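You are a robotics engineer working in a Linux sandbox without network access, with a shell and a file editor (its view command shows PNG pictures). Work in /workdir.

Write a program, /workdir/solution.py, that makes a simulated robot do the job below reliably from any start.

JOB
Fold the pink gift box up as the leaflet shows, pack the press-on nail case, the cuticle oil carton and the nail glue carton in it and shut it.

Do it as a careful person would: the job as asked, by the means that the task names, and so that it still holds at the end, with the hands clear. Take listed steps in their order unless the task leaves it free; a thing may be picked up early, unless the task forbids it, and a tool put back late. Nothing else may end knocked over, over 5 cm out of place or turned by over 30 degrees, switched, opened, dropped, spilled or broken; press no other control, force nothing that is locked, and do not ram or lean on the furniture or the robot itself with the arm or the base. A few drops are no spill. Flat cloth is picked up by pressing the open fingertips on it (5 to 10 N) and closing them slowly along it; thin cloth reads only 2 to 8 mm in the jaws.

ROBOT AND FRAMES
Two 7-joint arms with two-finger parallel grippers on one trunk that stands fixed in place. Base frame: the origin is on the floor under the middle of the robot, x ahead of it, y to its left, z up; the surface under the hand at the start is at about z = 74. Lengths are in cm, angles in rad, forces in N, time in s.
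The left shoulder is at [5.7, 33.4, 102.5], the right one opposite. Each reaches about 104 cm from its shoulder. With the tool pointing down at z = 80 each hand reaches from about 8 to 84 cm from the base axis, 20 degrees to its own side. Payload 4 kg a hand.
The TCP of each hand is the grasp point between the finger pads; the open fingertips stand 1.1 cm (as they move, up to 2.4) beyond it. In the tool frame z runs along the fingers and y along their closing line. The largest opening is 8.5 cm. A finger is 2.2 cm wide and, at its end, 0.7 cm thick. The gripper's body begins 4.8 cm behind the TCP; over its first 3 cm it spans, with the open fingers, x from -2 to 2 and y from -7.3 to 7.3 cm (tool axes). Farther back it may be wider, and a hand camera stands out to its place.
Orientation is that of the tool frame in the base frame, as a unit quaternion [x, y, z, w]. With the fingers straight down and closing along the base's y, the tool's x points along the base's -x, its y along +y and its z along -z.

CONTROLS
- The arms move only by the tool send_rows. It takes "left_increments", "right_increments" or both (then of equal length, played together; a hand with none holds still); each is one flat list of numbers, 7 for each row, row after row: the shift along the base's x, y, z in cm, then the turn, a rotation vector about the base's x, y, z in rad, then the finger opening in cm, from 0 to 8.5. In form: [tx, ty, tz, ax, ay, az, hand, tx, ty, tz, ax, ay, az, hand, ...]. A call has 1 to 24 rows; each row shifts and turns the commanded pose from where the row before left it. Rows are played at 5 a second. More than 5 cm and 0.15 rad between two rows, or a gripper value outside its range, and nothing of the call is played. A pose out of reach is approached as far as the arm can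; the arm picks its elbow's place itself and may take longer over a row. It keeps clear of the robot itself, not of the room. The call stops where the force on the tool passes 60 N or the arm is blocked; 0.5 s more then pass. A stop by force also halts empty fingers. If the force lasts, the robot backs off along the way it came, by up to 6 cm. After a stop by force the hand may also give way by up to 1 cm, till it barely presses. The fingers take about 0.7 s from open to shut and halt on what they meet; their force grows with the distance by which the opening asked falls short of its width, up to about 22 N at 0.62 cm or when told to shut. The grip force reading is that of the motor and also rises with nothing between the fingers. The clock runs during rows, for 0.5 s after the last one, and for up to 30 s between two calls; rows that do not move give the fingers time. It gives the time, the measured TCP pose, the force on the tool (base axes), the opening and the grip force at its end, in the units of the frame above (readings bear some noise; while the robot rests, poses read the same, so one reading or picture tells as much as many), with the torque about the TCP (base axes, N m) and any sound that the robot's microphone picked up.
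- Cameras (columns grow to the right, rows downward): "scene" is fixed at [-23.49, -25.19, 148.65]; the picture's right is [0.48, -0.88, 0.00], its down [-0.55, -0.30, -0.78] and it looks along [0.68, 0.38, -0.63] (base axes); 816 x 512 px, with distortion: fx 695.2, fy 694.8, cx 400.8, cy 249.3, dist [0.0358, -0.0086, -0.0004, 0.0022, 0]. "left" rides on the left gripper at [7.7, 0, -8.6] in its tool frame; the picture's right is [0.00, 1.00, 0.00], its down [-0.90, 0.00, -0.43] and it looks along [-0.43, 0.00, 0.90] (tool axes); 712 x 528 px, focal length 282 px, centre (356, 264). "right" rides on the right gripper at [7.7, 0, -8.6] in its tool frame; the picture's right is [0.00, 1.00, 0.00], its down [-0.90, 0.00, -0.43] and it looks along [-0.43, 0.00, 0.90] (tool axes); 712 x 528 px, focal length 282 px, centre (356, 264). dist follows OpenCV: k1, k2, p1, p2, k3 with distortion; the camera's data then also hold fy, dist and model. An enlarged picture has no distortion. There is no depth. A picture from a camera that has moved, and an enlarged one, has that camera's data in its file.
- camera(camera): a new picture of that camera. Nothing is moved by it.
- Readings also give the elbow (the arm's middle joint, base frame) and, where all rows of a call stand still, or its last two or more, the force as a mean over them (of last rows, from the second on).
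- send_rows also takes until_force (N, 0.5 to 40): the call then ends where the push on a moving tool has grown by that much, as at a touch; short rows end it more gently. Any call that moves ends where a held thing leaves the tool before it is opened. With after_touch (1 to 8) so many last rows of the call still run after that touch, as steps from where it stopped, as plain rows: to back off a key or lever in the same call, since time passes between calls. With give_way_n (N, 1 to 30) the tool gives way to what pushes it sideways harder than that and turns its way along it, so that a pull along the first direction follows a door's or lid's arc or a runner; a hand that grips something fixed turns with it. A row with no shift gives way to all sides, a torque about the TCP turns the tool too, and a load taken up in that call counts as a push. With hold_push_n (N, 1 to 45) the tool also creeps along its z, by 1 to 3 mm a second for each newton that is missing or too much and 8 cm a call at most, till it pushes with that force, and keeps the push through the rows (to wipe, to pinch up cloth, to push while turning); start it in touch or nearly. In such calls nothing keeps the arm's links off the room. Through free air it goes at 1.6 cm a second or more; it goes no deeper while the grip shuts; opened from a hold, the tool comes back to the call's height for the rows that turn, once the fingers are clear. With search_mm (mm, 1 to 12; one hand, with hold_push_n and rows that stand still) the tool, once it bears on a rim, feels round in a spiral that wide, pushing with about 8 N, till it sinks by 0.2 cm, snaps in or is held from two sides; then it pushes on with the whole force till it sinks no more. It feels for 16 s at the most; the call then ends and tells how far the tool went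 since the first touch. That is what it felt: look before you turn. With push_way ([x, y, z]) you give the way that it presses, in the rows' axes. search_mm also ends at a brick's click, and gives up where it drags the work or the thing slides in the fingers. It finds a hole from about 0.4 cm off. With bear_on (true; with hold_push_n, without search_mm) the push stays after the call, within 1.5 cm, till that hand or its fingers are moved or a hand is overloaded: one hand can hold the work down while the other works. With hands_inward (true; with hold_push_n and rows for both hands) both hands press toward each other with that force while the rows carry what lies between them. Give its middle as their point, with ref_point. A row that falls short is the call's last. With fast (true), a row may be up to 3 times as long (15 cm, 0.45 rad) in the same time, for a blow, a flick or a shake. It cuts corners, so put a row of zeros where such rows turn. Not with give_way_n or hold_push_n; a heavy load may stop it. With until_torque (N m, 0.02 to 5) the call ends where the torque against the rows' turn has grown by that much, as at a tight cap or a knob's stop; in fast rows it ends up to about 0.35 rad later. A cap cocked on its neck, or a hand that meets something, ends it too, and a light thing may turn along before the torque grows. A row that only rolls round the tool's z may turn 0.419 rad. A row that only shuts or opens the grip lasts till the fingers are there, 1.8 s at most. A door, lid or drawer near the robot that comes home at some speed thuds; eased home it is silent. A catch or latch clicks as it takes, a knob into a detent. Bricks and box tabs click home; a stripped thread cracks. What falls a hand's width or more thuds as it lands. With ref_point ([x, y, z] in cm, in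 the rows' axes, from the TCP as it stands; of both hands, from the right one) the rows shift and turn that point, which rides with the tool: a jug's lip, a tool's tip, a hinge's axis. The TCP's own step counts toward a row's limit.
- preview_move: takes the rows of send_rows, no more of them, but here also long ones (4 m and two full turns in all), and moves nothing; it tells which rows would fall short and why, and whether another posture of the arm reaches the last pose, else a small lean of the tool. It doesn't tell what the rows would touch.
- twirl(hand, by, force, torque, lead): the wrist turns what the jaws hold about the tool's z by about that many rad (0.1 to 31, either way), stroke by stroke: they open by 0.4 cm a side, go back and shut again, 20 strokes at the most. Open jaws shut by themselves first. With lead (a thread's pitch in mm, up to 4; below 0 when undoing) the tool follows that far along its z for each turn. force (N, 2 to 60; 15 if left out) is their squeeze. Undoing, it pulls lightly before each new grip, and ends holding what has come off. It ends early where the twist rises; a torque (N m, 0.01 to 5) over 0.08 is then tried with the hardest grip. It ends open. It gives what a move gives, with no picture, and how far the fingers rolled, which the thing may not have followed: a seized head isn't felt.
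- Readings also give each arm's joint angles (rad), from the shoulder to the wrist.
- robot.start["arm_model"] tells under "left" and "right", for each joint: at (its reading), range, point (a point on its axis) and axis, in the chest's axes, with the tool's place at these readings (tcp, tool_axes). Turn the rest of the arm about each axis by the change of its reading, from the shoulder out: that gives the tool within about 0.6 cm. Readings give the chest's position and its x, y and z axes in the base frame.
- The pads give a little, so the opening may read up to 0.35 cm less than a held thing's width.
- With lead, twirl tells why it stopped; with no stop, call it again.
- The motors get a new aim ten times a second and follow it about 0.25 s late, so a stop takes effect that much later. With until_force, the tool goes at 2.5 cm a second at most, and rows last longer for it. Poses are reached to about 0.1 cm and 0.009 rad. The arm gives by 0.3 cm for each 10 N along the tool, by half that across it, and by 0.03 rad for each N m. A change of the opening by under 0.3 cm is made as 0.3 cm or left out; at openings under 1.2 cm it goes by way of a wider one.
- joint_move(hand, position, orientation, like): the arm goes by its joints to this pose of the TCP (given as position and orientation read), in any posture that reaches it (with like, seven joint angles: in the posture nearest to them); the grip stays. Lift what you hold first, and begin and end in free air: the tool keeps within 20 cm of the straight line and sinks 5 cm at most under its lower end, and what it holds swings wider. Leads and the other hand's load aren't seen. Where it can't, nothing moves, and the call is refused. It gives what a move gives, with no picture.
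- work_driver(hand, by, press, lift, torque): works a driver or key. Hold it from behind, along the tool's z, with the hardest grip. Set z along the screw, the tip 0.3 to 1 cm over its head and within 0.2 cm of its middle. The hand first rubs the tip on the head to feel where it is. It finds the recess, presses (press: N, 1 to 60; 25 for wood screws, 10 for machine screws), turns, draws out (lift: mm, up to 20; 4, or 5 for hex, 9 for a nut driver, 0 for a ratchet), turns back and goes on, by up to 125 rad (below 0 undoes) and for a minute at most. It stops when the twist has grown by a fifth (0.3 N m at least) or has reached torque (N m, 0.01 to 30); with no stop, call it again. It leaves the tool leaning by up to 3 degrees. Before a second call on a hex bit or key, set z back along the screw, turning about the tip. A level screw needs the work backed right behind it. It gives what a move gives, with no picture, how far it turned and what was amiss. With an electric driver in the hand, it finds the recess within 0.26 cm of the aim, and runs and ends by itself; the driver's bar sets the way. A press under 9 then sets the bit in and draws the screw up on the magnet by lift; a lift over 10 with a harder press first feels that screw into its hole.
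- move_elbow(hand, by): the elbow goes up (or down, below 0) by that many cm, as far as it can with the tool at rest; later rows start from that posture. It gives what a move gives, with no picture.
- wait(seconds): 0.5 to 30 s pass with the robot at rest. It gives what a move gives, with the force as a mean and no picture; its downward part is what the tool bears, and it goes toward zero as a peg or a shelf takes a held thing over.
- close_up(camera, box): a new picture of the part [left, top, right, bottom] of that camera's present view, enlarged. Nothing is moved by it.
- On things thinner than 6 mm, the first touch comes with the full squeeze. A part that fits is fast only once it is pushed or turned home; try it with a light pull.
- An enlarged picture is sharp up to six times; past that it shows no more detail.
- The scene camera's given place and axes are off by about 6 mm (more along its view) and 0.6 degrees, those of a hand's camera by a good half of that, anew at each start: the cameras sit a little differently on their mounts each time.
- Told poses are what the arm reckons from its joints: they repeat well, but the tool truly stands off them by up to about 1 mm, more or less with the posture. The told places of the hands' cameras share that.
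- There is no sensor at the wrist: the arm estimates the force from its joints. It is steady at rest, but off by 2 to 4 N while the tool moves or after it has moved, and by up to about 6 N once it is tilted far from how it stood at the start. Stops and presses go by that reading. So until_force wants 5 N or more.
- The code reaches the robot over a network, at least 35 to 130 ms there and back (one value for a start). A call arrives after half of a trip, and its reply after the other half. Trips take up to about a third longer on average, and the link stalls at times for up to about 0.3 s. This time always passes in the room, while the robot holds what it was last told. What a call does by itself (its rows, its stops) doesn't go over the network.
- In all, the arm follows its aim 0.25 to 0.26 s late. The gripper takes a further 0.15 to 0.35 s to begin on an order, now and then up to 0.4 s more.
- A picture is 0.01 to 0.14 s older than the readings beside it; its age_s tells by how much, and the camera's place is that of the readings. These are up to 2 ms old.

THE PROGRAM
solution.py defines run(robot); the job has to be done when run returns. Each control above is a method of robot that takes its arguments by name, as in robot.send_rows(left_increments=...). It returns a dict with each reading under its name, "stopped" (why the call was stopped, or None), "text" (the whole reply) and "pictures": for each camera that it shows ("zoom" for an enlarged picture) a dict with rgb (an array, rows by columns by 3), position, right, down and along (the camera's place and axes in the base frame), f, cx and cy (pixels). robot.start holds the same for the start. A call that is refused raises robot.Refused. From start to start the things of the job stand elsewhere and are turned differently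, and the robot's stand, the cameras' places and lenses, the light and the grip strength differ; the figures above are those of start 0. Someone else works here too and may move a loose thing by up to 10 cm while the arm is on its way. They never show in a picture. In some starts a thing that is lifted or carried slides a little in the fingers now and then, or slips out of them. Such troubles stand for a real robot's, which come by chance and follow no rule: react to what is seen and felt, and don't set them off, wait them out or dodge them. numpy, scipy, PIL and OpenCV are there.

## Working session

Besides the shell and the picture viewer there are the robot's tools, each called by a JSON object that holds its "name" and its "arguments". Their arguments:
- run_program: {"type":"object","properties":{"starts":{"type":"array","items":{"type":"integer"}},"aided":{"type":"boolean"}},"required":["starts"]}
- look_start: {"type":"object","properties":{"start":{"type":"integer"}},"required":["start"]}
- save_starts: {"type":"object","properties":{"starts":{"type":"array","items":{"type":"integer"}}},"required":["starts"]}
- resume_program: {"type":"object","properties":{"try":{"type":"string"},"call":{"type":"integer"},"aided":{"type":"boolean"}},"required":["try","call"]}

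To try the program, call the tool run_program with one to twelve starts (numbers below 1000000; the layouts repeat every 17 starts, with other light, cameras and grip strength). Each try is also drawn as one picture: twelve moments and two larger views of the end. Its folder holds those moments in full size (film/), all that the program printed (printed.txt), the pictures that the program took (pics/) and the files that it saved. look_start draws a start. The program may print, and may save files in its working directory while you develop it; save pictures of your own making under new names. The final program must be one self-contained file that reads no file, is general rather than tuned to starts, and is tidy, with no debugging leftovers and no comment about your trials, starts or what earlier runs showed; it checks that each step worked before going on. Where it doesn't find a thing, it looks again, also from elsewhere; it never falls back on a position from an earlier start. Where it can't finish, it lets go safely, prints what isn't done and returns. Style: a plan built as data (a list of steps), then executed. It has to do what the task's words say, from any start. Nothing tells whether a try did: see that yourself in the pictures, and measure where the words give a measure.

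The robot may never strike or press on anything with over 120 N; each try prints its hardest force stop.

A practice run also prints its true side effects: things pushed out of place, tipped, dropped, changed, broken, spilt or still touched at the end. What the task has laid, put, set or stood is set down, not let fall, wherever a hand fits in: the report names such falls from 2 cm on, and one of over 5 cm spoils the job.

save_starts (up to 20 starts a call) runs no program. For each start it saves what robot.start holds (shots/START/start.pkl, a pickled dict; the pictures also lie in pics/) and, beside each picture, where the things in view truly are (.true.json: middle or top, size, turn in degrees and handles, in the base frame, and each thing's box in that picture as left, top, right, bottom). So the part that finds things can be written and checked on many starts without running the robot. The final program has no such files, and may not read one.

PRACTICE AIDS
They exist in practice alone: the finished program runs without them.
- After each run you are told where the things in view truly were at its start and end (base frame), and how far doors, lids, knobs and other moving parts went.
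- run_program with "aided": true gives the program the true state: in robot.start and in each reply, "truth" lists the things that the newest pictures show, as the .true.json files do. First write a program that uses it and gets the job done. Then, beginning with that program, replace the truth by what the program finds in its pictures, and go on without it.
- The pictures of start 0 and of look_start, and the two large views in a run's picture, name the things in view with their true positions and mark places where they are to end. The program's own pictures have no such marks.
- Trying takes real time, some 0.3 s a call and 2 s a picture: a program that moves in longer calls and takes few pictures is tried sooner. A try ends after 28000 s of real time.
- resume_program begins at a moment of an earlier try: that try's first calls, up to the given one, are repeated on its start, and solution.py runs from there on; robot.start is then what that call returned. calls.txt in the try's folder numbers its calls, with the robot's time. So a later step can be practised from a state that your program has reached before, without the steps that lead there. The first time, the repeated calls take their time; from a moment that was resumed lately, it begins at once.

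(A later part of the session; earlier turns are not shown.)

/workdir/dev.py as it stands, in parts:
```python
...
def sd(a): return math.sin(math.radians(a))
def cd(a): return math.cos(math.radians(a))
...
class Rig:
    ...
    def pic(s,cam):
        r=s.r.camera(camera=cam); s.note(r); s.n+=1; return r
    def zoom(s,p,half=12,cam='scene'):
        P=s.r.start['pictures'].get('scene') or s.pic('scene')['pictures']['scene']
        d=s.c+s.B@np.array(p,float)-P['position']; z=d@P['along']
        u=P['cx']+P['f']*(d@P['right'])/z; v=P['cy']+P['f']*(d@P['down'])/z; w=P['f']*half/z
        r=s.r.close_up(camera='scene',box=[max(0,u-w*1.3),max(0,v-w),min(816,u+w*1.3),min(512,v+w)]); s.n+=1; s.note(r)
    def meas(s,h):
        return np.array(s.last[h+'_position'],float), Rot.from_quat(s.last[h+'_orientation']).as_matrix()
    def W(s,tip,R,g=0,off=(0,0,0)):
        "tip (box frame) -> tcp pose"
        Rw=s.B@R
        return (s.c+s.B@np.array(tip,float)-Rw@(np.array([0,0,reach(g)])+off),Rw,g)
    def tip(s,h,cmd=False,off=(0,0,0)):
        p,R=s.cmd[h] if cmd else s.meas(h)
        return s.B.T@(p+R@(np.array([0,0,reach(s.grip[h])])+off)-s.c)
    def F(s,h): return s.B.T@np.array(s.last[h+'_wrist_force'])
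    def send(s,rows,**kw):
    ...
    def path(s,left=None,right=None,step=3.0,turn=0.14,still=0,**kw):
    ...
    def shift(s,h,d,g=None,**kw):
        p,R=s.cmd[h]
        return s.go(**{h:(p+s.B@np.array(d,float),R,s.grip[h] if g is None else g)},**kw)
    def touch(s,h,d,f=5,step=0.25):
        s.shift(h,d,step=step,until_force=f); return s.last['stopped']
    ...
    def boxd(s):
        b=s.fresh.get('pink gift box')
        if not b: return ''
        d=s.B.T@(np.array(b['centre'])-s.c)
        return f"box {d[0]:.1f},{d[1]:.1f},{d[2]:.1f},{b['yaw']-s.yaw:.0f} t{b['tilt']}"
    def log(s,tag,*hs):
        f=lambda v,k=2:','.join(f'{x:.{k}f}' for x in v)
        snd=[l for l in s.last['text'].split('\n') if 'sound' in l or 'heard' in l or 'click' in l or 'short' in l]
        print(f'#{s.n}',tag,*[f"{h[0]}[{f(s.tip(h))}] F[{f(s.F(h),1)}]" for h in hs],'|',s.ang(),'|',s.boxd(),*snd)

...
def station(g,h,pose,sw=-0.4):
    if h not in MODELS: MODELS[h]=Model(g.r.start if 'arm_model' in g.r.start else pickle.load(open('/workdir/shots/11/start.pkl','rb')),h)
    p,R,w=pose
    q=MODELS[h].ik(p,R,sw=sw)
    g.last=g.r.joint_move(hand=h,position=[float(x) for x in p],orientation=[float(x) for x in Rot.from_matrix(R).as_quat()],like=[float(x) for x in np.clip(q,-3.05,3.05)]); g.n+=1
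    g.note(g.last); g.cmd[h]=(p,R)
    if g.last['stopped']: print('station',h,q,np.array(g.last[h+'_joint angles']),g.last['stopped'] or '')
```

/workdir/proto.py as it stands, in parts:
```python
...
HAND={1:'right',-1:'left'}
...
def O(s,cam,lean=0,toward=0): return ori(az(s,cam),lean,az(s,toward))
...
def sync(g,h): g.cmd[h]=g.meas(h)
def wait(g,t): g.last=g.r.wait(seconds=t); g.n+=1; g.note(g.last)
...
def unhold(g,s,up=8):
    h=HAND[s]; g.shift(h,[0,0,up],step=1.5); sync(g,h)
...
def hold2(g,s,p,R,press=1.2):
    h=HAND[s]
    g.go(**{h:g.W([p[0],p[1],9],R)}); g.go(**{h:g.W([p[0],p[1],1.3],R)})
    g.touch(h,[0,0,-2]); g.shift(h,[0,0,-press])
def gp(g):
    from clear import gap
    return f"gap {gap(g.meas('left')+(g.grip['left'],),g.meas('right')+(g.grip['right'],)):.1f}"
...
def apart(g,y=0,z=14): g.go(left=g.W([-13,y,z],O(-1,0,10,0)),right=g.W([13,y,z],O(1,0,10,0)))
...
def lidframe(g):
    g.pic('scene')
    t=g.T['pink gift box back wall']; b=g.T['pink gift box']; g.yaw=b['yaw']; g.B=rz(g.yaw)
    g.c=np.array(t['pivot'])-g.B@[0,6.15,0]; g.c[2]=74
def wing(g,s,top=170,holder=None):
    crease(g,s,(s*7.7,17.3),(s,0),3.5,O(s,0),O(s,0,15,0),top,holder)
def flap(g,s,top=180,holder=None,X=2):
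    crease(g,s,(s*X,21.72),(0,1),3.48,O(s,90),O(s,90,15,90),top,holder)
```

{"name": "resume_program", "arguments": {"try": "runs/032_start11", "call": 125, "aided": true}}

```text
start 11: the program ran to its end; ended at 331 s after 48 calls; force stops 0; side effects: nail box lid is still touched; picture: runs/033_start11/film.png
truly, at the start (base frame, cm): pink gift box middle [37.3, 3.8, 74.1], turned -98.0 degrees; press-on nail case middle [46.6, -30.1, 75.6], turned 156.0 degrees; pink gift box inside top [37.5, 3.8, 74.3], turned -98.0 degrees; cuticle oil carton middle [39.3, -26.8, 75.8], turned 66.0 degrees; nail glue carton middle [33.1, -24.0, 75.6], turned 66.0 degrees; pink gift box left lid wing middle [54.8, 10.7, 74.1], turned to 0.0 degrees (shut 90.0, open 0.0); pink gift box lid middle [53.3, 1.6, 74.1], turned to -0.0 degrees (shut 90.0, open 0.0); pink gift box left back ear middle [46.9, 12.9, 74.1], turned to 0.0 degrees (shut 90.0, open 0.0); pink gift box back wall middle [45.5, 2.7, 74.1], turned to -0.0 degrees (shut 90.0, open 0.0); pink gift box lid flap middle [60.5, 0.5, 74.1], turned to 0.0 degrees (shut 90.0, open 0.0); pink gift box right lid wing middle [52.2, -7.7, 74.1], turned to 0.0 degrees (shut 90.0, open 0.0); pink gift box left side middle [38.7, 14.0, 74.1], turned to 0.0 degrees (shut 90.0, open 0.0); pink gift box right back ear middle [44.0, -7.5, 74.1], turned to 0.0 degrees (shut 90.0, open 0.0); pink gift box right side middle [35.8, -6.4, 74.1], turned to 0.0 degrees (shut 90.0, open 0.0); pink gift box left front ear middle [30.3, 15.2, 74.1], turned to -0.0 degrees (shut 90.0, open 0.0); pink gift box front wall middle [29.0, 5.0, 74.1], turned to -0.0 degrees (shut 90.0, open 0.0)
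truly, at the end (base frame, cm): pink gift box middle [39.7, 3.9, 78.3], turned -96.0 degrees; press-on nail case middle [46.6, -30.1, 75.6], turned 156.0 degrees; pink gift box inside top [39.9, 3.8, 78.3], turned -96.0 degrees; cuticle oil carton middle [39.3, -26.8, 75.8], turned 66.0 degrees; nail glue carton middle [33.1, -24.0, 75.6], turned 66.0 degrees; pink gift box lid middle [54.1, 2.4, 74.1], turned to 0.1 degrees (shut 90.0, open 0.0); pink gift box lid flap middle [61.1, 1.7, 75.1], turned to 34.4 degrees (shut 90.0, open 0.0); pink gift box back wall middle [46.4, 3.2, 74.1], turned to 42.4 degrees (shut 90.0, open 0.0); pink gift box right back ear middle [45.0, -2.4, 75.8], turned to 85.6 degrees (shut 90.0, open 0.0); pink gift box right lid wing middle [53.5, -6.8, 74.2], turned to 0.3 degrees (shut 90.0, open 0.0); pink gift box left back ear middle [46.1, 9.0, 75.8], turned to 85.2 degrees (shut 90.0, open 0.0); pink gift box left lid wing middle [55.2, 9.9, 75.7], turned to 95.7 degrees (shut 90.0, open 0.0); pink gift box right side middle [40.3, -4.4, 79.9], turned to 89.7 degrees (shut 90.0, open 0.0); pink gift box left side middle [42.0, 11.8, 79.9], turned to 89.3 degrees (shut 90.0, open 0.0); pink gift box wall top middle [38.3, 4.0, 85.4], turned to 91.9 degrees (shut 90.0, open 0.0); pink gift box inner wall middle [37.1, 4.1, 83.6], turned to 87.2 degrees (shut 90.0, open 0.0)
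truly, parts that move: pink gift box left lid wing turns from 90 (shut) to 0 (open) degrees: 0 at the start, 0 to 165.4 on the way, 95.7 at the end; pink gift box lid turns from 90 (shut) to 0 (open) degrees: -0 at the start, -0 to 4.7 on the way, 0.1 at the end; pink gift box left back ear turns from 90 (shut) to 0 (open) degrees: 0 at the start, 0 to 90.1 on the way, 85.2 at the end; pink gift box back wall turns from 90 (shut) to 0 (open) degrees: -0 at the start, -0.2 to 90.6 on the way, 42.4 at the end; pink gift box lid flap turns from 90 (shut) to 0 (open) degrees: 0 at the start, 0 to 73.3 on the way, 34.4 at the end; pink gift box right lid wing turns from 90 (shut) to 0 (open) degrees: 0 at the start, 0 to 1.3 on the way, 0.3 at the end; pink gift box left side turns from 90 (shut) to 0 (open) degrees: 0 at the start, 0 to 89.5 on the way, 89.3 at the end; pink gift box right back ear turns from 90 (shut) to 0 (open) degrees: 0 at the start, 0 to 90.1 on the way, 85.6 at the end
#7 push gap 6.6 r[11.80,17.43,0.03] F[4.7,-1.0,5.4] | Ls=89 Rs=90 Lbe=85 Rbe=86 fw=89 wt=92 iw=87 bw=43 | box -0.2,1.6,4.4,1 t43
#8 a70 r[9.53,17.35,2.96] F[3.2,-2.7,1.0] | Rw=1 | box -0.5,1.5,4.3,0 t42
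#11 over gap 4.0 r[6.23,17.34,0.58] F[2.5,-0.3,3.7] | Rw=0 | box -0.5,1.5,4.3,0 t42
#13 done r[12.32,17.35,7.67] F[-0.2,-1.9,1.4] |  | box -0.5,1.5,4.3,0 t42
#23 push gap 7.9 l[-12.90,17.34,-0.04] F[-13.7,-2.7,4.5] |  | box -0.5,1.5,4.3,0 t42
#24 a70 l[-9.91,17.40,2.81] F[-3.5,-0.0,0.0] | Lw=84 | box -0.4,1.6,4.3,0 t42
#27 over gap 4.5 l[-6.33,17.48,0.73] F[-1.0,0.2,5.0] | Lw=165 | box -0.4,1.6,4.3,0 t42
#29 done l[-12.32,17.35,7.71] F[1.2,0.0,-0.3] | Lw=96 | box -0.4,1.6,4.3,0 t42
#40 push gap 3.5 l[-1.54,26.20,-0.06] F[1.2,11.3,0.2] |  | box -0.4,1.6,4.3,1 t43
#41 a70 l[-1.59,23.73,2.89] F[0.3,4.5,1.3] | flap=73 | box -0.4,1.5,4.3,1 t43
OFF left [ 6.57 -0.82  0.53] ['left hand out of reach, approached as far as the arm can: row 4 (row 4: joint 4 at its end (1 is at the shoulder); short by 0.4 cm and 0.052 rad)'] [0.447, 1.492, -0.15, 0.042, 0.08, 1.805, -0.342]
#44 over gap 6.3 l[-1.48,26.95,0.52] F[1.1,-0.9,-0.3] | flap=34 | box -0.4,1.5,4.3,1 t43
OFF left [ 0.74 -0.02 -6.05] ['left hand out of reach, approached as far as the arm can: row 3 (row 3: joint 4 at its end (1 is at the shoulder); short by 1.2 cm and 0.0 rad)'] [0.447, 1.477, -0.087, 0.04, 0.019, 1.815, -0.34]
#46 done l[-1.56,27.14,1.63] F[0.6,-0.7,0.0] |  | box -0.4,1.5,4.3,1 t43 left hand out of reach, approached as far as the arm can: row 3 (row 3: joint 4 at its end (1 is at the shoulder); short by 1.2 cm and 0.0 rad)
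```

```bash
cd /workdir; cat >> proto.py <<'EOF'
def repress(g,h,press=1.2): sync(g,h); g.shift(h,[0,0,-press])
def crease(g,s,hinge,out,length,R,R2,top=170,holder=None):
    h=HAND[s]; off=(-1.1,0,0); hinge=np.array([*hinge,0.]); out=np.array([*out,0.])
    P=lambda r,z,R=R:g.W(hinge+r*out+[0,0,z],R,0,off)
    go=lambda poses,**k:g.path(**{h:poses},**k)
    go([P(length+0.9,7),P(length+0.9,1)]); g.touch(h,[0,0,-2]); z0=g.tip(h,off=off)[2]
    holder()
    L=length-0.65; r=length-1.0
    go([P(length+0.9,z0-0.1)],step=0.5); go([P(L,z0-0.1)],step=0.3,still=1); g.log('push '+gp(g),h)
    go([P(L*cd(a),z0+L*sd(a)) for a in range(4,49,4)]+[P(0.15,r+0.15)],step=0.4); g.pic('scene'); g.log('a90',h)
    at=lambda a:P(r*cd(a)+0.15*sd(a),0.15+r*sd(a)-0.15*cd(a))
    go([at(a) for a in np.linspace(100,top,8)],still=2); wait(g,3); g.pic('scene'); g.log('over '+gp(g),h)
    go([at(a) for a in np.linspace(top,75,6)]+[P(1.5,8)]); g.pic('scene'); g.log('done',h); sync(g,h)
EOF
cat > solution.py <<'EOF'
from sys import path; path.insert(0,'/workdir')
from proto import *
def run(robot):
    g=Rig(robot); g.grip={'left':0,'right':0}; lidframe(g)
    g.go(right=g.W([13,4,17],O(1,40)))
    g.go(right=g.W([13,15,12],O(1,0)))
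    wing(g,1,holder=lambda:repress(g,'left'))
    unhold(g,-1); apart(g,17,12); lidframe(g)
    wing(g,-1,holder=lambda:hold2(g,1,[1,17.3],O(1,0,25,0)))
    unhold(g,1); apart(g,17,12); lidframe(g)
    g.go(left=g.W([-6,24,10],O(-1,90)))
    flap(g,-1,holder=lambda:hold2(g,1,[1.5,14],O(1,0,25,-20)),X=1.5,top=190)
    g.zoom([0,10,2],16)
EOF
```

```text
(no output)
```

{"name": "resume_program", "arguments": {"try": "runs/032_start11", "call": 125, "aided": true}}

```text
start 11: the program ran to its end; ended at 330 s after 54 calls; force stops 0; side effects: nail box lid is still touched; picture: runs/034_start11/film.png
truly, at the start (base frame, cm): pink gift box middle [37.3, 3.8, 74.1], turned -98.0 degrees; press-on nail case middle [46.6, -30.1, 75.6], turned 156.0 degrees; pink gift box inside top [37.5, 3.8, 74.3], turned -98.0 degrees; cuticle oil carton middle [39.3, -26.8, 75.8], turned 66.0 degrees; nail glue carton middle [33.1, -24.0, 75.6], turned 66.0 degrees; pink gift box left lid wing middle [54.8, 10.7, 74.1], turned to 0.0 degrees (shut 90.0, open 0.0); pink gift box lid middle [53.3, 1.6, 74.1], turned to -0.0 degrees (shut 90.0, open 0.0); pink gift box left back ear middle [46.9, 12.9, 74.1], turned to 0.0 degrees (shut 90.0, open 0.0); pink gift box back wall middle [45.5, 2.7, 74.1], turned to -0.0 degrees (shut 90.0, open 0.0); pink gift box lid flap middle [60.5, 0.5, 74.1], turned to 0.0 degrees (shut 90.0, open 0.0); pink gift box right lid wing middle [52.2, -7.7, 74.1], turned to 0.0 degrees (shut 90.0, open 0.0); pink gift box left side middle [38.7, 14.0, 74.1], turned to 0.0 degrees (shut 90.0, open 0.0); pink gift box right back ear middle [44.0, -7.5, 74.1], turned to 0.0 degrees (shut 90.0, open 0.0); pink gift box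 right side middle [35.8, -6.4, 74.1], turned to 0.0 degrees (shut 90.0, open 0.0); pink gift box left front ear middle [30.3, 15.2, 74.1], turned to -0.0 degrees (shut 90.0, open 0.0); pink gift box front wall middle [29.0, 5.0, 74.1], turned to -0.0 degrees (shut 90.0, open 0.0)
truly, at the end (base frame, cm): pink gift box middle [39.8, 3.3, 78.5], turned -96.0 degrees; press-on nail case middle [46.6, -30.1, 75.6], turned 156.0 degrees; pink gift box inside top [40.1, 3.3, 78.5], turned -96.0 degrees; cuticle oil carton middle [39.3, -26.8, 75.8], turned 66.0 degrees; nail glue carton middle [33.1, -24.0, 75.6], turned 66.0 degrees; pink gift box lid middle [54.1, 1.9, 74.1], turned to 0.1 degrees (shut 90.0, open 0.0); pink gift box back wall middle [46.4, 2.7, 74.1], turned to 44.4 degrees (shut 90.0, open 0.0); pink gift box right back ear middle [45.0, -3.0, 75.8], turned to 85.9 degrees (shut 90.0, open 0.0); pink gift box right lid wing middle [53.4, -7.4, 74.2], turned to 0.3 degrees (shut 90.0, open 0.0); pink gift box lid flap middle [59.4, 1.3, 75.8], turned to 100.1 degrees (shut 90.0, open 0.0); pink gift box left back ear middle [46.2, 8.5, 75.8], turned to 85.5 degrees (shut 90.0, open 0.0); pink gift box left lid wing middle [55.2, 9.3, 75.7], turned to 96.9 degrees (shut 90.0, open 0.0); pink gift box right side middle [40.5, -4.9, 80.0], turned to 89.7 degrees (shut 90.0, open 0.0); pink gift box left side middle [42.2, 11.3, 80.0], turned to 89.3 degrees (shut 90.0, open 0.0); pink gift box wall top middle [38.7, 3.5, 85.6], turned to 91.9 degrees (shut 90.0, open 0.0); pink gift box inner wall middle [37.5, 3.6, 83.8], turned to 87.2 degrees (shut 90.0, open 0.0)
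truly, parts that move: pink gift box left lid wing turns from 90 (shut) to 0 (open) degrees: 0 at the start, 0 to 167.8 on the way, 96.9 at the end; pink gift box lid turns from 90 (shut) to 0 (open) degrees: -0 at the start, -0 to 0.1 on the way, 0.1 at the end; pink gift box left back ear turns from 90 (shut) to 0 (open) degrees: 0 at the start, 0 to 85.6 on the way, 85.5 at the end; pink gift box back wall turns from 90 (shut) to 0 (open) degrees: -0 at the start, -0 to 44.4 on the way, 44.4 at the end; pink gift box lid flap turns from 90 (shut) to 0 (open) degrees: 0 at the start, 0 to 172 on the way, 100.1 at the end; pink gift box right lid wing turns from 90 (shut) to 0 (open) degrees: 0 at the start, 0 to 0.3 on the way, 0.3 at the end; pink gift box left side turns from 90 (shut) to 0 (open) degrees: 0 at the start, 0 to 89.4 on the way, 89.3 at the end; pink gift box right back ear turns from 90 (shut) to 0 (open) degrees: 0 at the start, 0 to 85.9 on the way, 85.9 at the end
#8 push gap 6.9 r[12.12,17.45,0.02] F[9.6,-1.5,6.0] | Ls=89 Rs=90 Lbe=86 Rbe=86 wt=92 iw=87 bw=44 | box 0.0,1.7,4.5,0 t44
#10 a90 r[8.94,17.36,2.63] F[1.0,-0.8,0.8] |  | box 0.0,1.7,4.5,0 t44
#13 over gap 1.2 r[6.34,17.34,0.73] F[1.5,1.5,1.3] |  | box 0.0,1.7,4.5,0 t44
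#15 done r[10.29,17.36,8.01] F[1.5,-1.2,1.5] |  | box 0.0,1.7,4.5,0 t44
#26 push gap 7.6 l[-12.38,17.29,-0.05] F[-8.8,-1.2,3.9] |  | box 0.0,1.7,4.5,0 t44
#28 a90 l[-9.15,17.24,2.45] F[-2.6,-0.6,-0.9] | Lw=89 | box 0.0,1.7,4.5,0 t44
#31 over gap 1.8 l[-6.45,17.33,0.76] F[-2.4,-0.3,3.2] | Lw=168 | box 0.0,1.7,4.5,0 t44
#33 done l[-10.37,17.29,7.96] F[0.8,0.5,-0.1] | Lw=97 | box 0.0,1.7,4.5,0 t44
#45 push gap 3.5 l[-1.54,26.24,-0.04] F[1.4,11.3,0.9] |  | box 0.0,1.7,4.5,0 t44
#47 a90 l[-1.51,23.04,2.55] F[-1.4,3.7,0.8] | flap=86 | box 0.2,1.6,4.5,1 t44
#50 over gap -0.6 l[-1.46,20.27,0.54] F[-0.7,-2.4,10.4] | flap=172 | box 0.2,1.6,4.5,1 t44
#52 done l[-1.45,24.25,7.95] F[0.6,-1.7,-1.7] | flap=100 | box 0.2,1.6,4.5,1 t44
```

```bash
cd /workdir; cat >> proto.py <<'EOF'
def bear(g,h,n=22):
    g.send({h:[[0]*6+[0]]*5},hold_push_n=n,bear_on=True); sync(g,h); g.log('bear',h)
def hold3(g,s,p,R):
    h=HAND[s]
    g.path(**{h:[g.W([p[0],p[1],9],R),g.W([p[0],p[1],0.8],R)]}); bear(g,h)
def crease(g,s,hinge,out,length,R,R2,top=170,holder=None):
    h=HAND[s]; o=HAND[-s]; off=(-1.1,0,0); hinge=np.array([*hinge,0.]); out=np.array([*out,0.])
    P=lambda r,z,R=R:g.W(hinge+r*out+[0,0,z],R,0,off)
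    go=lambda poses,**k:g.path(**{h:poses},**k)
    holder()
    go([P(length+0.9,7),P(length+0.9,1)]); g.touch(h,[0,0,-2]); z0=g.tip(h,off=off)[2]; g.log('table',h,o)
    r=length-1.0
    go([P(length+0.9,z0+0.04)],step=0.5,still=1); g.log('up',h); go([P(length-1.5,z0+0.04)],step=0.2,until_force=6); g.log('edge',h,o)
    L=(g.tip(h,off=off)-hinge)@out-0.55; print('L',L)
    go([P(L,z0+0.04)],step=0.3,still=1); g.log('push '+gp(g),h,o)
    go([P(L*cd(a),z0+L*sd(a)) for a in range(4,49,4)]+[P(0.15,r+0.15)],step=0.4); g.pic('scene'); g.log('a90',h)
    at=lambda a:P(r*cd(a)+0.15*sd(a),0.15+r*sd(a)-0.15*cd(a))
    go([at(a) for a in np.linspace(100,top,8)],still=2); wait(g,3); g.pic('scene'); g.log('over '+gp(g),h,o)
    go([at(a) for a in np.linspace(top,75,6)]+[P(1.5,8)]); g.pic('scene'); g.log('done',h); sync(g,h)
EOF
cat > solution.py <<'EOF'
from sys import path; path.insert(0,'/workdir')
from proto import *
def run(robot):
    g=Rig(robot); g.grip={'left':0,'right':0}; lidframe(g)
    unhold(g,1); g.go(left=g.W([-8,21,12],O(-1,45))); apart(g,17,12); lidframe(g)
    wing(g,1,holder=lambda:hold3(g,-1,[-1,16.5],O(-1,0,25,0)))
    g.zoom([0,10,2],16)
EOF
```

```text
(no output)
```

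{"name": "resume_program", "arguments": {"try": "runs/034_start11", "call": 179, "aided": true}}

```text
start 11: the program ran to its end; ended at 362 s after 21 calls; force stops 0; side effects: nail box lid is still touched; picture: runs/035_start11/film.png
truly, at the start (base frame, cm): pink gift box middle [37.3, 3.8, 74.1], turned -98.0 degrees; press-on nail case middle [46.6, -30.1, 75.6], turned 156.0 degrees; pink gift box inside top [37.5, 3.8, 74.3], turned -98.0 degrees; cuticle oil carton middle [39.3, -26.8, 75.8], turned 66.0 degrees; nail glue carton middle [33.1, -24.0, 75.6], turned 66.0 degrees; pink gift box left lid wing middle [54.8, 10.7, 74.1], turned to 0.0 degrees (shut 90.0, open 0.0); pink gift box lid middle [53.3, 1.6, 74.1], turned to -0.0 degrees (shut 90.0, open 0.0); pink gift box left back ear middle [46.9, 12.9, 74.1], turned to 0.0 degrees (shut 90.0, open 0.0); pink gift box back wall middle [45.5, 2.7, 74.1], turned to -0.0 degrees (shut 90.0, open 0.0); pink gift box lid flap middle [60.5, 0.5, 74.1], turned to 0.0 degrees (shut 90.0, open 0.0); pink gift box right lid wing middle [52.2, -7.7, 74.1], turned to 0.0 degrees (shut 90.0, open 0.0); pink gift box left side middle [38.7, 14.0, 74.1], turned to 0.0 degrees (shut 90.0, open 0.0); pink gift box right back ear middle [44.0, -7.5, 74.1], turned to 0.0 degrees (shut 90.0, open 0.0); pink gift box right side middle [35.8, -6.4, 74.1], turned to 0.0 degrees (shut 90.0, open 0.0); pink gift box left front ear middle [30.3, 15.2, 74.1], turned to -0.0 degrees (shut 90.0, open 0.0); pink gift box front wall middle [29.0, 5.0, 74.1], turned to -0.0 degrees (shut 90.0, open 0.0)
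truly, at the end (base frame, cm): pink gift box middle [39.9, 3.2, 78.5], turned -96.0 degrees; press-on nail case middle [46.6, -30.1, 75.6], turned 156.0 degrees; pink gift box inside top [40.1, 3.2, 78.4], turned -96.0 degrees; nail glue carton middle [33.1, -24.0, 75.6], turned 66.0 degrees; pink gift box lid middle [54.2, 1.8, 74.1], turned to 0.0 degrees (shut 90.0, open 0.0); pink gift box lid flap middle [59.5, 1.2, 75.8], turned to 100.0 degrees (shut 90.0, open 0.0); pink gift box left lid wing middle [55.2, 9.2, 75.7], turned to 96.9 degrees (shut 90.0, open 0.0); pink gift box back wall middle [46.4, 2.6, 74.1], turned to 44.3 degrees (shut 90.0, open 0.0); pink gift box left back ear middle [46.3, 8.4, 75.8], turned to 85.5 degrees (shut 90.0, open 0.0); pink gift box right lid wing middle [53.5, -7.5, 74.1], turned to 0.1 degrees (shut 90.0, open 0.0); pink gift box right back ear middle [45.1, -3.1, 75.8], turned to 85.8 degrees (shut 90.0, open 0.0); pink gift box right side middle [40.6, -5.0, 80.0], turned to 89.7 degrees (shut 90.0, open 0.0); pink gift box left side middle [42.3, 11.2, 80.0], turned to 89.3 degrees (shut 90.0, open 0.0); pink gift box wall top middle [38.7, 3.4, 85.6], turned to 91.8 degrees (shut 90.0, open 0.0); pink gift box inner wall middle [37.5, 3.5, 83.8], turned to 87.2 degrees (shut 90.0, open 0.0); pink gift box front wall middle [37.0, 3.6, 84.3], turned to 89.3 degrees (shut 90.0, open 0.0)
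truly, parts that move: pink gift box left lid wing turns from 90 (shut) to 0 (open) degrees: 0 at the start, 0 to 167.8 on the way, 96.9 at the end; pink gift box lid turns from 90 (shut) to 0 (open) degrees: -0 at the start, -0 to 0.1 on the way, 0 at the end; pink gift box left back ear turns from 90 (shut) to 0 (open) degrees: 0 at the start, 0 to 85.6 on the way, 85.5 at the end; pink gift box back wall turns from 90 (shut) to 0 (open) degrees: -0 at the start, -0 to 44.4 on the way, 44.3 at the end; pink gift box lid flap turns from 90 (shut) to 0 (open) degrees: 0 at the start, 0 to 172 on the way, 100 at the end; pink gift box right lid wing turns from 90 (shut) to 0 (open) degrees: 0 at the start, 0 to 0.3 on the way, 0.1 at the end; pink gift box left side turns from 90 (shut) to 0 (open) degrees: 0 at the start, 0 to 89.4 on the way, 89.3 at the end; pink gift box right back ear turns from 90 (shut) to 0 (open) degrees: 0 at the start, 0 to 85.9 on the way, 85.8 at the end
#7 bear l[-0.82,16.73,0.64] F[-8.7,-4.8,21.3] | Ls=89 Rs=90 Lbe=86 Rbe=86 wt=92 iw=87 bw=44 flap=100 Lw=97 | box 0.1,1.8,4.5,0 t44
#9 table r[13.09,17.22,0.02] F[2.4,-0.2,1.9] l[-0.81,16.74,0.64] F[-8.4,-4.6,21.3] |  | box 0.1,1.8,4.5,0 t44
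#10 up r[13.22,17.39,0.07] F[2.7,-0.9,1.6] |  | box 0.1,1.8,4.5,0 t44
#11 edge r[12.28,17.28,0.04] F[2.9,-0.5,2.5] l[-0.80,16.74,0.64] F[-8.2,-4.4,21.2] |  | box 0.1,1.8,4.5,0 t44
L 2.9343909311402108
#12 push gap 7.2 r[12.28,17.29,0.03] F[9.6,-1.7,4.1] l[-0.80,16.74,0.64] F[-8.4,-4.5,21.1] |  | box 0.1,1.8,4.5,0 t44
#14 a90 r[8.99,17.43,2.66] F[1.7,-4.0,0.8] |  | box 0.1,1.8,4.5,0 t44
#17 over gap 1.3 r[6.38,17.37,0.73] F[2.0,-1.7,1.7] l[-0.74,16.76,0.65] F[-7.5,-3.9,20.8] |  | box 0.1,1.8,4.5,0 t44
#19 done r[10.29,17.39,8.10] F[1.2,-2.3,0.0] |  | box 0.2,1.8,4.5,0 t44
```

```bash
cd /workdir; sed -n 185,195p runs/035_start11/calls.txt; cat > solution.py <<'EOF'
from sys import path; path.insert(0,'/workdir')
from proto import *
def run(robot):
    g=Rig(robot); g.grip={'left':0,'right':0}; lidframe(g)
    g.log('start','right'); print(g.B.T@g.meas('right')[1], g.last['right_moment'])
    r=g.r.close_up(camera='right',box=[256,230,456,380])
    for i in range(8):
        g.shift('right',[0,0,0.08]); g.pic('scene'); g.log('up %.1f'%g.T['pink gift box right lid wing']['now'],'right')
        if i==2: g.r.close_up(camera='right',box=[256,230,456,380])
EOF
```

```text
185 339.2 s send_rows
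186 340.8 s send_rows
187 342.1 s send_rows
188 343.9 s send_rows
189 344.9 s send_rows
190 347.1 s send_rows
191 348.2 s send_rows
192 353.0 s send_rows
193 353.0 s camera
194 355.6 s send_rows
195 359.1 s wait
```

{"name": "resume_program", "arguments": {"try": "runs/035_start11", "call": 191, "aided": true}}

```text
start 11: the program ran to its end; ended at 355 s after 19 calls; force stops 0; side effects: nail box lid is still touched; nail box right dust is still touched; picture: runs/036_start11/film.png
truly, at the start (base frame, cm): pink gift box middle [37.3, 3.8, 74.1], turned -98.0 degrees; press-on nail case middle [46.6, -30.1, 75.6], turned 156.0 degrees; pink gift box inside top [37.5, 3.8, 74.3], turned -98.0 degrees; cuticle oil carton middle [39.3, -26.8, 75.8], turned 66.0 degrees; nail glue carton middle [33.1, -24.0, 75.6], turned 66.0 degrees; pink gift box left lid wing middle [54.8, 10.7, 74.1], turned to 0.0 degrees (shut 90.0, open 0.0); pink gift box lid middle [53.3, 1.6, 74.1], turned to -0.0 degrees (shut 90.0, open 0.0); pink gift box left back ear middle [46.9, 12.9, 74.1], turned to 0.0 degrees (shut 90.0, open 0.0); pink gift box back wall middle [45.5, 2.7, 74.1], turned to -0.0 degrees (shut 90.0, open 0.0); pink gift box lid flap middle [60.5, 0.5, 74.1], turned to 0.0 degrees (shut 90.0, open 0.0); pink gift box right lid wing middle [52.2, -7.7, 74.1], turned to 0.0 degrees (shut 90.0, open 0.0); pink gift box left side middle [38.7, 14.0, 74.1], turned to 0.0 degrees (shut 90.0, open 0.0); pink gift box right back ear middle [44.0, -7.5, 74.1], turned to 0.0 degrees (shut 90.0, open 0.0); pink gift box right side middle [35.8, -6.4, 74.1], turned to 0.0 degrees (shut 90.0, open 0.0); pink gift box left front ear middle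 [30.3, 15.2, 74.1], turned to -0.0 degrees (shut 90.0, open 0.0); pink gift box front wall middle [29.0, 5.0, 74.1], turned to -0.0 degrees (shut 90.0, open 0.0)
truly, at the end (base frame, cm): pink gift box middle [39.9, 3.3, 78.5], turned -96.0 degrees; press-on nail case middle [46.6, -30.1, 75.6], turned 156.0 degrees; cuticle oil carton middle [39.3, -26.8, 75.8], turned 66.0 degrees; nail glue carton middle [33.1, -24.0, 75.6], turned 66.0 degrees; pink gift box lid middle [54.2, 1.8, 74.1], turned to 0.1 degrees (shut 90.0, open 0.0); pink gift box right lid wing middle [53.5, -7.5, 74.4], turned to 7.5 degrees (shut 90.0, open 0.0); pink gift box lid flap middle [59.5, 1.2, 75.8], turned to 100.0 degrees (shut 90.0, open 0.0); pink gift box left lid wing middle [55.2, 9.2, 75.7], turned to 96.9 degrees (shut 90.0, open 0.0); pink gift box back wall middle [46.4, 2.6, 74.1], turned to 44.3 degrees (shut 90.0, open 0.0); pink gift box left back ear middle [46.3, 8.4, 75.8], turned to 85.5 degrees (shut 90.0, open 0.0); pink gift box right back ear middle [45.1, -3.0, 75.8], turned to 85.8 degrees (shut 90.0, open 0.0); pink gift box right side middle [40.6, -5.0, 80.0], turned to 89.7 degrees (shut 90.0, open 0.0); pink gift box left side middle [42.2, 11.2, 80.0], turned to 89.3 degrees (shut 90.0, open 0.0); pink gift box wall top middle [38.7, 3.4, 85.6], turned to 91.8 degrees (shut 90.0, open 0.0); pink gift box front wall middle [37.0, 3.6, 84.3], turned to 89.3 degrees (shut 90.0, open 0.0); order board middle [40.0, -27.1, 74.4], turned 66.0 degrees
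truly, parts that move: pink gift box left lid wing turns from 90 (shut) to 0 (open) degrees: 0 at the start, 0 to 96.9 on the way, 96.9 at the end; pink gift box lid turns from 90 (shut) to 0 (open) degrees: -0 at the start, -0 to 0.1 on the way, 0.1 at the end; pink gift box left back ear turns from 90 (shut) to 0 (open) degrees: 0 at the start, 0 to 85.5 on the way, 85.5 at the end; pink gift box back wall turns from 90 (shut) to 0 (open) degrees: -0 at the start, -0 to 44.4 on the way, 44.3 at the end; pink gift box lid flap turns from 90 (shut) to 0 (open) degrees: 0 at the start, 0 to 100.1 on the way, 100 at the end; pink gift box right lid wing turns from 90 (shut) to 0 (open) degrees: 0 at the start, 0 to 7.5 on the way, 7.5 at the end; pink gift box left side turns from 90 (shut) to 0 (open) degrees: 0 at the start, 0 to 89.3 on the way, 89.3 at the end; pink gift box right back ear turns from 90 (shut) to 0 (open) degrees: 0 at the start, 0 to 85.9 on the way, 85.8 at the end
#1 start r[12.22,17.18,0.03] F[9.6,-1.7,4.1] | Ls=89 Rs=90 Lbe=86 Rbe=86 fw=89 wt=92 bw=44 flap=100 Lw=97 | box -0.0,1.7,4.5,0 t44
[[ 1.   -0.01  0.01]
 [-0.01 -1.   -0.01]
 [ 0.01  0.01 -1.  ]] [0.34, -0.19, 0.09]
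#3 up 0.1 r[12.22,17.18,0.04] F[10.0,-2.6,3.3] |  | box -0.0,1.7,4.5,0 t44
#5 up 0.7 r[12.22,17.19,0.07] F[10.0,-2.3,2.2] |  | box -0.0,1.7,4.5,0 t44
#7 up 0.8 r[12.22,17.19,0.08] F[9.7,-2.3,2.3] |  | box -0.0,1.7,4.5,0 t44
#9 up 3.7 r[12.21,17.20,0.26] F[9.6,-1.9,1.3] | Rw=4 | box -0.0,1.7,4.5,0 t44
#11 up 3.8 r[12.21,17.20,0.26] F[9.7,-1.9,1.2] |  | box -0.0,1.7,4.5,0 t44
#13 up 4.7 r[12.20,17.20,0.31] F[9.5,-1.7,1.2] | Rw=5 | box -0.0,1.7,4.5,0 t44
#15 up 7.1 r[12.17,17.22,0.47] F[9.1,-2.0,1.0] | Rw=7 | box -0.0,1.7,4.5,0 t44
#17 up 7.5 r[12.17,17.22,0.49] F[9.0,-1.7,0.9] |  | box -0.0,1.7,4.5,0 t44
```

```bash
cd /workdir; cat > solution.py <<'EOF'
from sys import path; path.insert(0,'/workdir')
from proto import *
def run(robot):
    g=Rig(robot); g.grip={'left':0,'right':0}; lidframe(g)
    h='right'; off=(-1.1,0,0); R=O(1,0); z0=0.02
    P=lambda r,z:g.W([7.7+r,17.3,z],R,0,off)
    go=lambda poses,**k:g.path(**{h:poses},**k)
    for ov,da,dz in ((0.55,4,0.04),(0.55,1.5,0.04),(0.9,4,0.04),(0.9,1.5,0.04),(0.3,1.5,0.04),(1.2,4,0.04),(0.9,4,0.14),(0.9,4,-0.1),(0.7,2,0.04)):
        go([P(4.4,0.6),P(4.4,2),P(2,2),P(2,0.2),P(2,2),P(4.4,2),P(4.4,0.5)]); go([P(4.4,z0+dz)],step=0.3,still=1)
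        L=3.45-ov
        go([P(L,z0+dz)],step=0.3,still=1); F=g.F(h); t=g.tip(h,off=off)
        go([P(L*cd(a),z0+dz+L*sd(a)) for a in np.arange(da,12.1,da)]); g.pic('scene')
        print(ov,da,dz,F,t,'->',g.T['pink gift box right lid wing']['now'],g.F(h),g.boxd())
EOF
```

```text
(no output)
```

{"name": "resume_program", "arguments": {"try": "runs/035_start11", "call": 189, "aided": true}}

```text
start 11: the program ran to its end; ended at 406 s after 46 calls; force stops 0; side effects: nail box lid is still touched; nail box right dust is still touched; picture: runs/037_start11/film.png
truly, at the start (base frame, cm): pink gift box middle [37.3, 3.8, 74.1], turned -98.0 degrees; press-on nail case middle [46.6, -30.1, 75.6], turned 156.0 degrees; pink gift box inside top [37.5, 3.8, 74.3], turned -98.0 degrees; cuticle oil carton middle [39.3, -26.8, 75.8], turned 66.0 degrees; nail glue carton middle [33.1, -24.0, 75.6], turned 66.0 degrees; pink gift box left lid wing middle [54.8, 10.7, 74.1], turned to 0.0 degrees (shut 90.0, open 0.0); pink gift box lid middle [53.3, 1.6, 74.1], turned to -0.0 degrees (shut 90.0, open 0.0); pink gift box left back ear middle [46.9, 12.9, 74.1], turned to 0.0 degrees (shut 90.0, open 0.0); pink gift box back wall middle [45.5, 2.7, 74.1], turned to -0.0 degrees (shut 90.0, open 0.0); pink gift box lid flap middle [60.5, 0.5, 74.1], turned to 0.0 degrees (shut 90.0, open 0.0); pink gift box right lid wing middle [52.2, -7.7, 74.1], turned to 0.0 degrees (shut 90.0, open 0.0); pink gift box left side middle [38.7, 14.0, 74.1], turned to 0.0 degrees (shut 90.0, open 0.0); pink gift box right back ear middle [44.0, -7.5, 74.1], turned to 0.0 degrees (shut 90.0, open 0.0); pink gift box right side middle [35.8, -6.4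, 74.1], turned to 0.0 degrees (shut 90.0, open 0.0); pink gift box left front ear middle [30.3, 15.2, 74.1], turned to -0.0 degrees (shut 90.0, open 0.0); pink gift box front wall middle [29.0, 5.0, 74.1], turned to -0.0 degrees (shut 90.0, open 0.0)
truly, at the end (base frame, cm): pink gift box middle [40.0, 3.2, 78.5], turned -96.0 degrees; press-on nail case middle [46.6, -30.1, 75.6], turned 156.0 degrees; cuticle oil carton middle [39.3, -26.8, 75.8], turned 66.0 degrees; nail glue carton middle [33.1, -24.0, 75.6], turned 66.0 degrees; pink gift box lid middle [54.2, 1.7, 74.1], turned to 0.0 degrees (shut 90.0, open 0.0); pink gift box right lid wing middle [53.5, -7.5, 74.3], turned to 7.3 degrees (shut 90.0, open 0.0); pink gift box lid flap middle [59.6, 1.1, 75.8], turned to 100.0 degrees (shut 90.0, open 0.0); pink gift box left lid wing middle [55.3, 9.1, 75.7], turned to 96.8 degrees (shut 90.0, open 0.0); pink gift box back wall middle [46.5, 2.5, 74.1], turned to 44.3 degrees (shut 90.0, open 0.0); pink gift box left back ear middle [46.3, 8.3, 75.8], turned to 85.4 degrees (shut 90.0, open 0.0); pink gift box right back ear middle [45.1, -3.1, 75.8], turned to 85.8 degrees (shut 90.0, open 0.0); pink gift box right side middle [40.6, -5.1, 80.0], turned to 89.6 degrees (shut 90.0, open 0.0); pink gift box left side middle [42.3, 11.2, 80.0], turned to 89.3 degrees (shut 90.0, open 0.0); pink gift box wall top middle [38.8, 3.3, 85.6], turned to 91.8 degrees (shut 90.0, open 0.0); pink gift box front wall middle [37.1, 3.5, 84.3], turned to 89.3 degrees (shut 90.0, open 0.0); order board middle [40.0, -27.1, 74.4], turned 66.0 degrees
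truly, parts that move: pink gift box left lid wing turns from 90 (shut) to 0 (open) degrees: 0 at the start, 0 to 96.9 on the way, 96.8 at the end; pink gift box lid turns from 90 (shut) to 0 (open) degrees: -0 at the start, -0 to 0.1 on the way, 0 at the end; pink gift box left back ear turns from 90 (shut) to 0 (open) degrees: 0 at the start, 0 to 85.5 on the way, 85.4 at the end; pink gift box back wall turns from 90 (shut) to 0 (open) degrees: -0 at the start, -0 to 44.4 on the way, 44.3 at the end; pink gift box lid flap turns from 90 (shut) to 0 (open) degrees: 0 at the start, 0 to 100.1 on the way, 100 at the end; pink gift box right lid wing turns from 90 (shut) to 0 (open) degrees: 0 at the start, 0 to 7.3 on the way, 7.3 at the end; pink gift box left side turns from 90 (shut) to 0 (open) degrees: 0 at the start, 0 to 89.3 on the way, 89.3 at the end; pink gift box right back ear turns from 90 (shut) to 0 (open) degrees: 0 at the start, 0 to 85.9 on the way, 85.8 at the end
0.55 4 0.04 [ 9.21 -2.45  2.7 ] [11.12 17.29  0.04] -> 6.8 [ 8.2  -2.46 -0.4 ] box -0.0,1.8,4.5,0 t44
0.55 1.5 0.04 [ 9.76 -1.99  1.  ] [11.13 17.29  0.03] -> 7.1 [ 8.12  1.16 -2.8 ] box -0.0,1.8,4.5,0 t44
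0.9 4 0.04 [11.86 -1.87  3.8 ] [11.13 17.34  0.02] -> 6.1 [10.53  1.21 -2.3 ] box 0.1,1.8,4.5,0 t44
0.9 1.5 0.04 [11.95 -2.77  4.4 ] [11.13 17.39  0.02] -> 6.2 [10.64 -0.79 -0.9 ] box 0.1,1.8,4.5,0 t44
0.3 1.5 0.04 [ 5.06 -1.28  0.1 ] [11.15 17.35  0.12] -> 1.4 [ 0.83 -1.22 -1.7 ] box 0.1,1.8,4.5,0 t44
1.2 4 0.04 [15.58 -2.79  1.8 ] [11.18 17.32  0.01] -> 4.2 [15.96 -0.74 -1.5 ] box 0.1,1.8,4.5,0 t44
0.9 4 0.14 [11.97 -1.96  3.7 ] [11.16 17.33  0.13] -> 6.0 [11.31  0.49 -1.5 ] box 0.1,1.8,4.5,0 t44
0.9 4 -0.1 [14.43 -4.32  5.  ] [11.18 17.36  0.01] -> 4.0 [11.96 -1.86 -1.1 ] box 0.1,1.8,4.5,0 t44
0.7 2 0.04 [ 8.51 -0.61  1.8 ] [11.19 17.43  0.03] -> 7.3 [ 8.87  0.73 -2.  ] box 0.0,1.9,4.5,0 t44
```

```bash
cd /workdir; cat >> proto.py <<'EOF'
def crease(g,s,hinge,out,length,R,R2,top=170,holder=None):
    h=HAND[s]; o=HAND[-s]; off=(-1.1,0,0); hinge=np.array([*hinge,0.]); out=np.array([*out,0.])
    P=lambda r,z,R=R:g.W(hinge+r*out+[0,0,z],R,0,off)
    go=lambda poses,**k:g.path(**{h:poses},**k)
    holder()
    go([P(length+0.9,7),P(length+0.9,1)]); g.touch(h,[0,0,-2]); z0=g.tip(h,off=off)[2]
    r=length-1.0
    go([P(length-1.5,z0+0.03)],step=0.2,until_force=6)
    L=(g.tip(h,off=off)-hinge)@out; print('L %.2f'%L)
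    go([P(L-0.8,z0+0.02)],step=0.3,still=1); g.log('push '+gp(g),h)
    A=lambda a:P((L*cd(a)-np.interp(a,[0,20,50],[0.8,1.1,0.5])),z0+L*sd(a)*np.interp(a,[0,50],[1,0.85]))
    go([A(a) for a in range(3,22,3)]); g.pic('scene'); g.log('a21',h)
    go([A(a) for a in range(25,51,5)]); g.pic('scene'); g.log('a50',h)
    go([P(0.15,r+0.15)],step=0.4); g.pic('scene'); g.log('a90',h)
    at=lambda a:P(r*cd(a)+0.15*sd(a),0.15+r*sd(a)-0.15*cd(a))
    go([at(a) for a in np.linspace(100,top,8)],still=2); wait(g,3); g.pic('scene'); g.log('over '+gp(g),h,o)
    go([at(a) for a in np.linspace(top,75,6)]+[P(1.5,8)]); g.pic('scene'); g.log('done',h); sync(g,h)
EOF
cat > solution.py <<'EOF'
from sys import path; path.insert(0,'/workdir')
from proto import *
def run(robot):
    g=Rig(robot); g.grip={'left':0,'right':0}; lidframe(g)
    unhold(g,1); g.go(left=g.W([-8,21,12],O(-1,45))); apart(g,17,12); lidframe(g)
    wing(g,1,holder=lambda:hold3(g,-1,[-1,16.5],O(-1,0,25,0)))
    g.zoom([0,10,2],16)
EOF
```

```text
(no output)
```

{"name": "resume_program", "arguments": {"try": "runs/034_start11", "call": 179, "aided": true}}

```text
start 11: the program ran to its end; ended at 361 s after 24 calls; force stops 0; side effects: nail box lid is still touched; picture: runs/038_start11/film.png
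truly, at the start (base frame, cm): pink gift box middle [37.3, 3.8, 74.1], turned -98.0 degrees; press-on nail case middle [46.6, -30.1, 75.6], turned 156.0 degrees; pink gift box inside top [37.5, 3.8, 74.3], turned -98.0 degrees; cuticle oil carton middle [39.3, -26.8, 75.8], turned 66.0 degrees; nail glue carton middle [33.1, -24.0, 75.6], turned 66.0 degrees; pink gift box left lid wing middle [54.8, 10.7, 74.1], turned to 0.0 degrees (shut 90.0, open 0.0); pink gift box lid middle [53.3, 1.6, 74.1], turned to -0.0 degrees (shut 90.0, open 0.0); pink gift box left back ear middle [46.9, 12.9, 74.1], turned to 0.0 degrees (shut 90.0, open 0.0); pink gift box back wall middle [45.5, 2.7, 74.1], turned to -0.0 degrees (shut 90.0, open 0.0); pink gift box lid flap middle [60.5, 0.5, 74.1], turned to 0.0 degrees (shut 90.0, open 0.0); pink gift box right lid wing middle [52.2, -7.7, 74.1], turned to 0.0 degrees (shut 90.0, open 0.0); pink gift box left side middle [38.7, 14.0, 74.1], turned to 0.0 degrees (shut 90.0, open 0.0); pink gift box right back ear middle [44.0, -7.5, 74.1], turned to 0.0 degrees (shut 90.0, open 0.0); pink gift box right side middle [35.8, -6.4, 74.1], turned to 0.0 degrees (shut 90.0, open 0.0); pink gift box left front ear middle [30.3, 15.2, 74.1], turned to -0.0 degrees (shut 90.0, open 0.0); pink gift box front wall middle [29.0, 5.0, 74.1], turned to -0.0 degrees (shut 90.0, open 0.0)
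truly, at the end (base frame, cm): pink gift box middle [39.9, 3.3, 78.5], turned -96.0 degrees; press-on nail case middle [46.6, -30.1, 75.6], turned 156.0 degrees; pink gift box inside top [40.1, 3.2, 78.4], turned -96.0 degrees; cuticle oil carton middle [39.3, -26.8, 75.8], turned 66.0 degrees; nail glue carton middle [33.1, -24.0, 75.6], turned 66.0 degrees; pink gift box lid middle [54.2, 1.8, 74.1], turned to 0.0 degrees (shut 90.0, open 0.0); pink gift box lid flap middle [59.5, 1.2, 75.8], turned to 100.0 degrees (shut 90.0, open 0.0); pink gift box left lid wing middle [55.3, 9.2, 75.7], turned to 96.9 degrees (shut 90.0, open 0.0); pink gift box back wall middle [46.5, 2.6, 74.1], turned to 44.3 degrees (shut 90.0, open 0.0); pink gift box right lid wing middle [53.7, -5.7, 75.7], turned to 96.6 degrees (shut 90.0, open 0.0); pink gift box left back ear middle [46.3, 8.4, 75.8], turned to 85.5 degrees (shut 90.0, open 0.0); pink gift box right back ear middle [45.1, -3.0, 75.8], turned to 85.8 degrees (shut 90.0, open 0.0); pink gift box right side middle [40.6, -5.0, 80.0], turned to 89.7 degrees (shut 90.0, open 0.0); pink gift box left side middle [42.3, 11.2, 80.0], turned to 89.3 degrees (shut 90.0, open 0.0); pink gift box wall top middle [38.7, 3.4, 85.6], turned to 91.8 degrees (shut 90.0, open 0.0); pink gift box inner wall middle [37.5, 3.5, 83.8], turned to 87.2 degrees (shut 90.0, open 0.0)
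truly, parts that move: pink gift box left lid wing turns from 90 (shut) to 0 (open) degrees: 0 at the start, 0 to 96.9 on the way, 96.9 at the end; pink gift box lid turns from 90 (shut) to 0 (open) degrees: -0 at the start, -0 to 0.1 on the way, 0 at the end; pink gift box left back ear turns from 90 (shut) to 0 (open) degrees: 0 at the start, 0 to 85.5 on the way, 85.5 at the end; pink gift box back wall turns from 90 (shut) to 0 (open) degrees: -0 at the start, -0 to 44.4 on the way, 44.3 at the end; pink gift box lid flap turns from 90 (shut) to 0 (open) degrees: 0 at the start, 0 to 100.1 on the way, 100 at the end; pink gift box right lid wing turns from 90 (shut) to 0 (open) degrees: 0 at the start, 0 to 167.4 on the way, 96.6 at the end; pink gift box left side turns from 90 (shut) to 0 (open) degrees: 0 at the start, 0 to 89.3 on the way, 89.3 at the end; pink gift box right back ear turns from 90 (shut) to 0 (open) degrees: 0 at the start, 0 to 85.9 on the way, 85.8 at the end
#7 bear l[-0.87,16.67,0.64] F[-8.6,-5.4,20.2] | Ls=89 Rs=90 Lbe=86 Rbe=86 wt=92 iw=87 bw=44 flap=100 Lw=97 | box 0.1,1.8,4.5,0 t44
L 3.48
#11 push gap 7.1 r[12.28,17.31,0.05] F[13.3,-1.5,2.1] |  | box 0.1,1.8,4.5,0 t44
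#13 a21 r[12.15,17.33,0.84] F[16.7,-1.8,-1.5] | Rw=13 | box 0.1,1.8,4.5,0 t44
#15 a50 r[11.42,17.36,2.41] F[13.8,-4.5,3.9] | Rw=42 | box 0.1,1.8,4.5,0 t44
#17 a90 r[8.80,17.38,3.59] F[4.6,-4.9,16.9] | Rw=92 | box 0.1,1.8,4.5,0 t44
#20 over gap 1.3 r[6.35,17.36,0.84] F[4.2,-2.3,5.6] l[-0.81,16.74,0.63] F[-7.9,-4.8,19.6] | Rw=167 | box 0.1,1.8,4.5,0 t44
#22 done r[10.25,17.26,8.00] F[1.8,-1.0,0.8] | Rw=97 | box 0.1,1.8,4.5,0 t44
```

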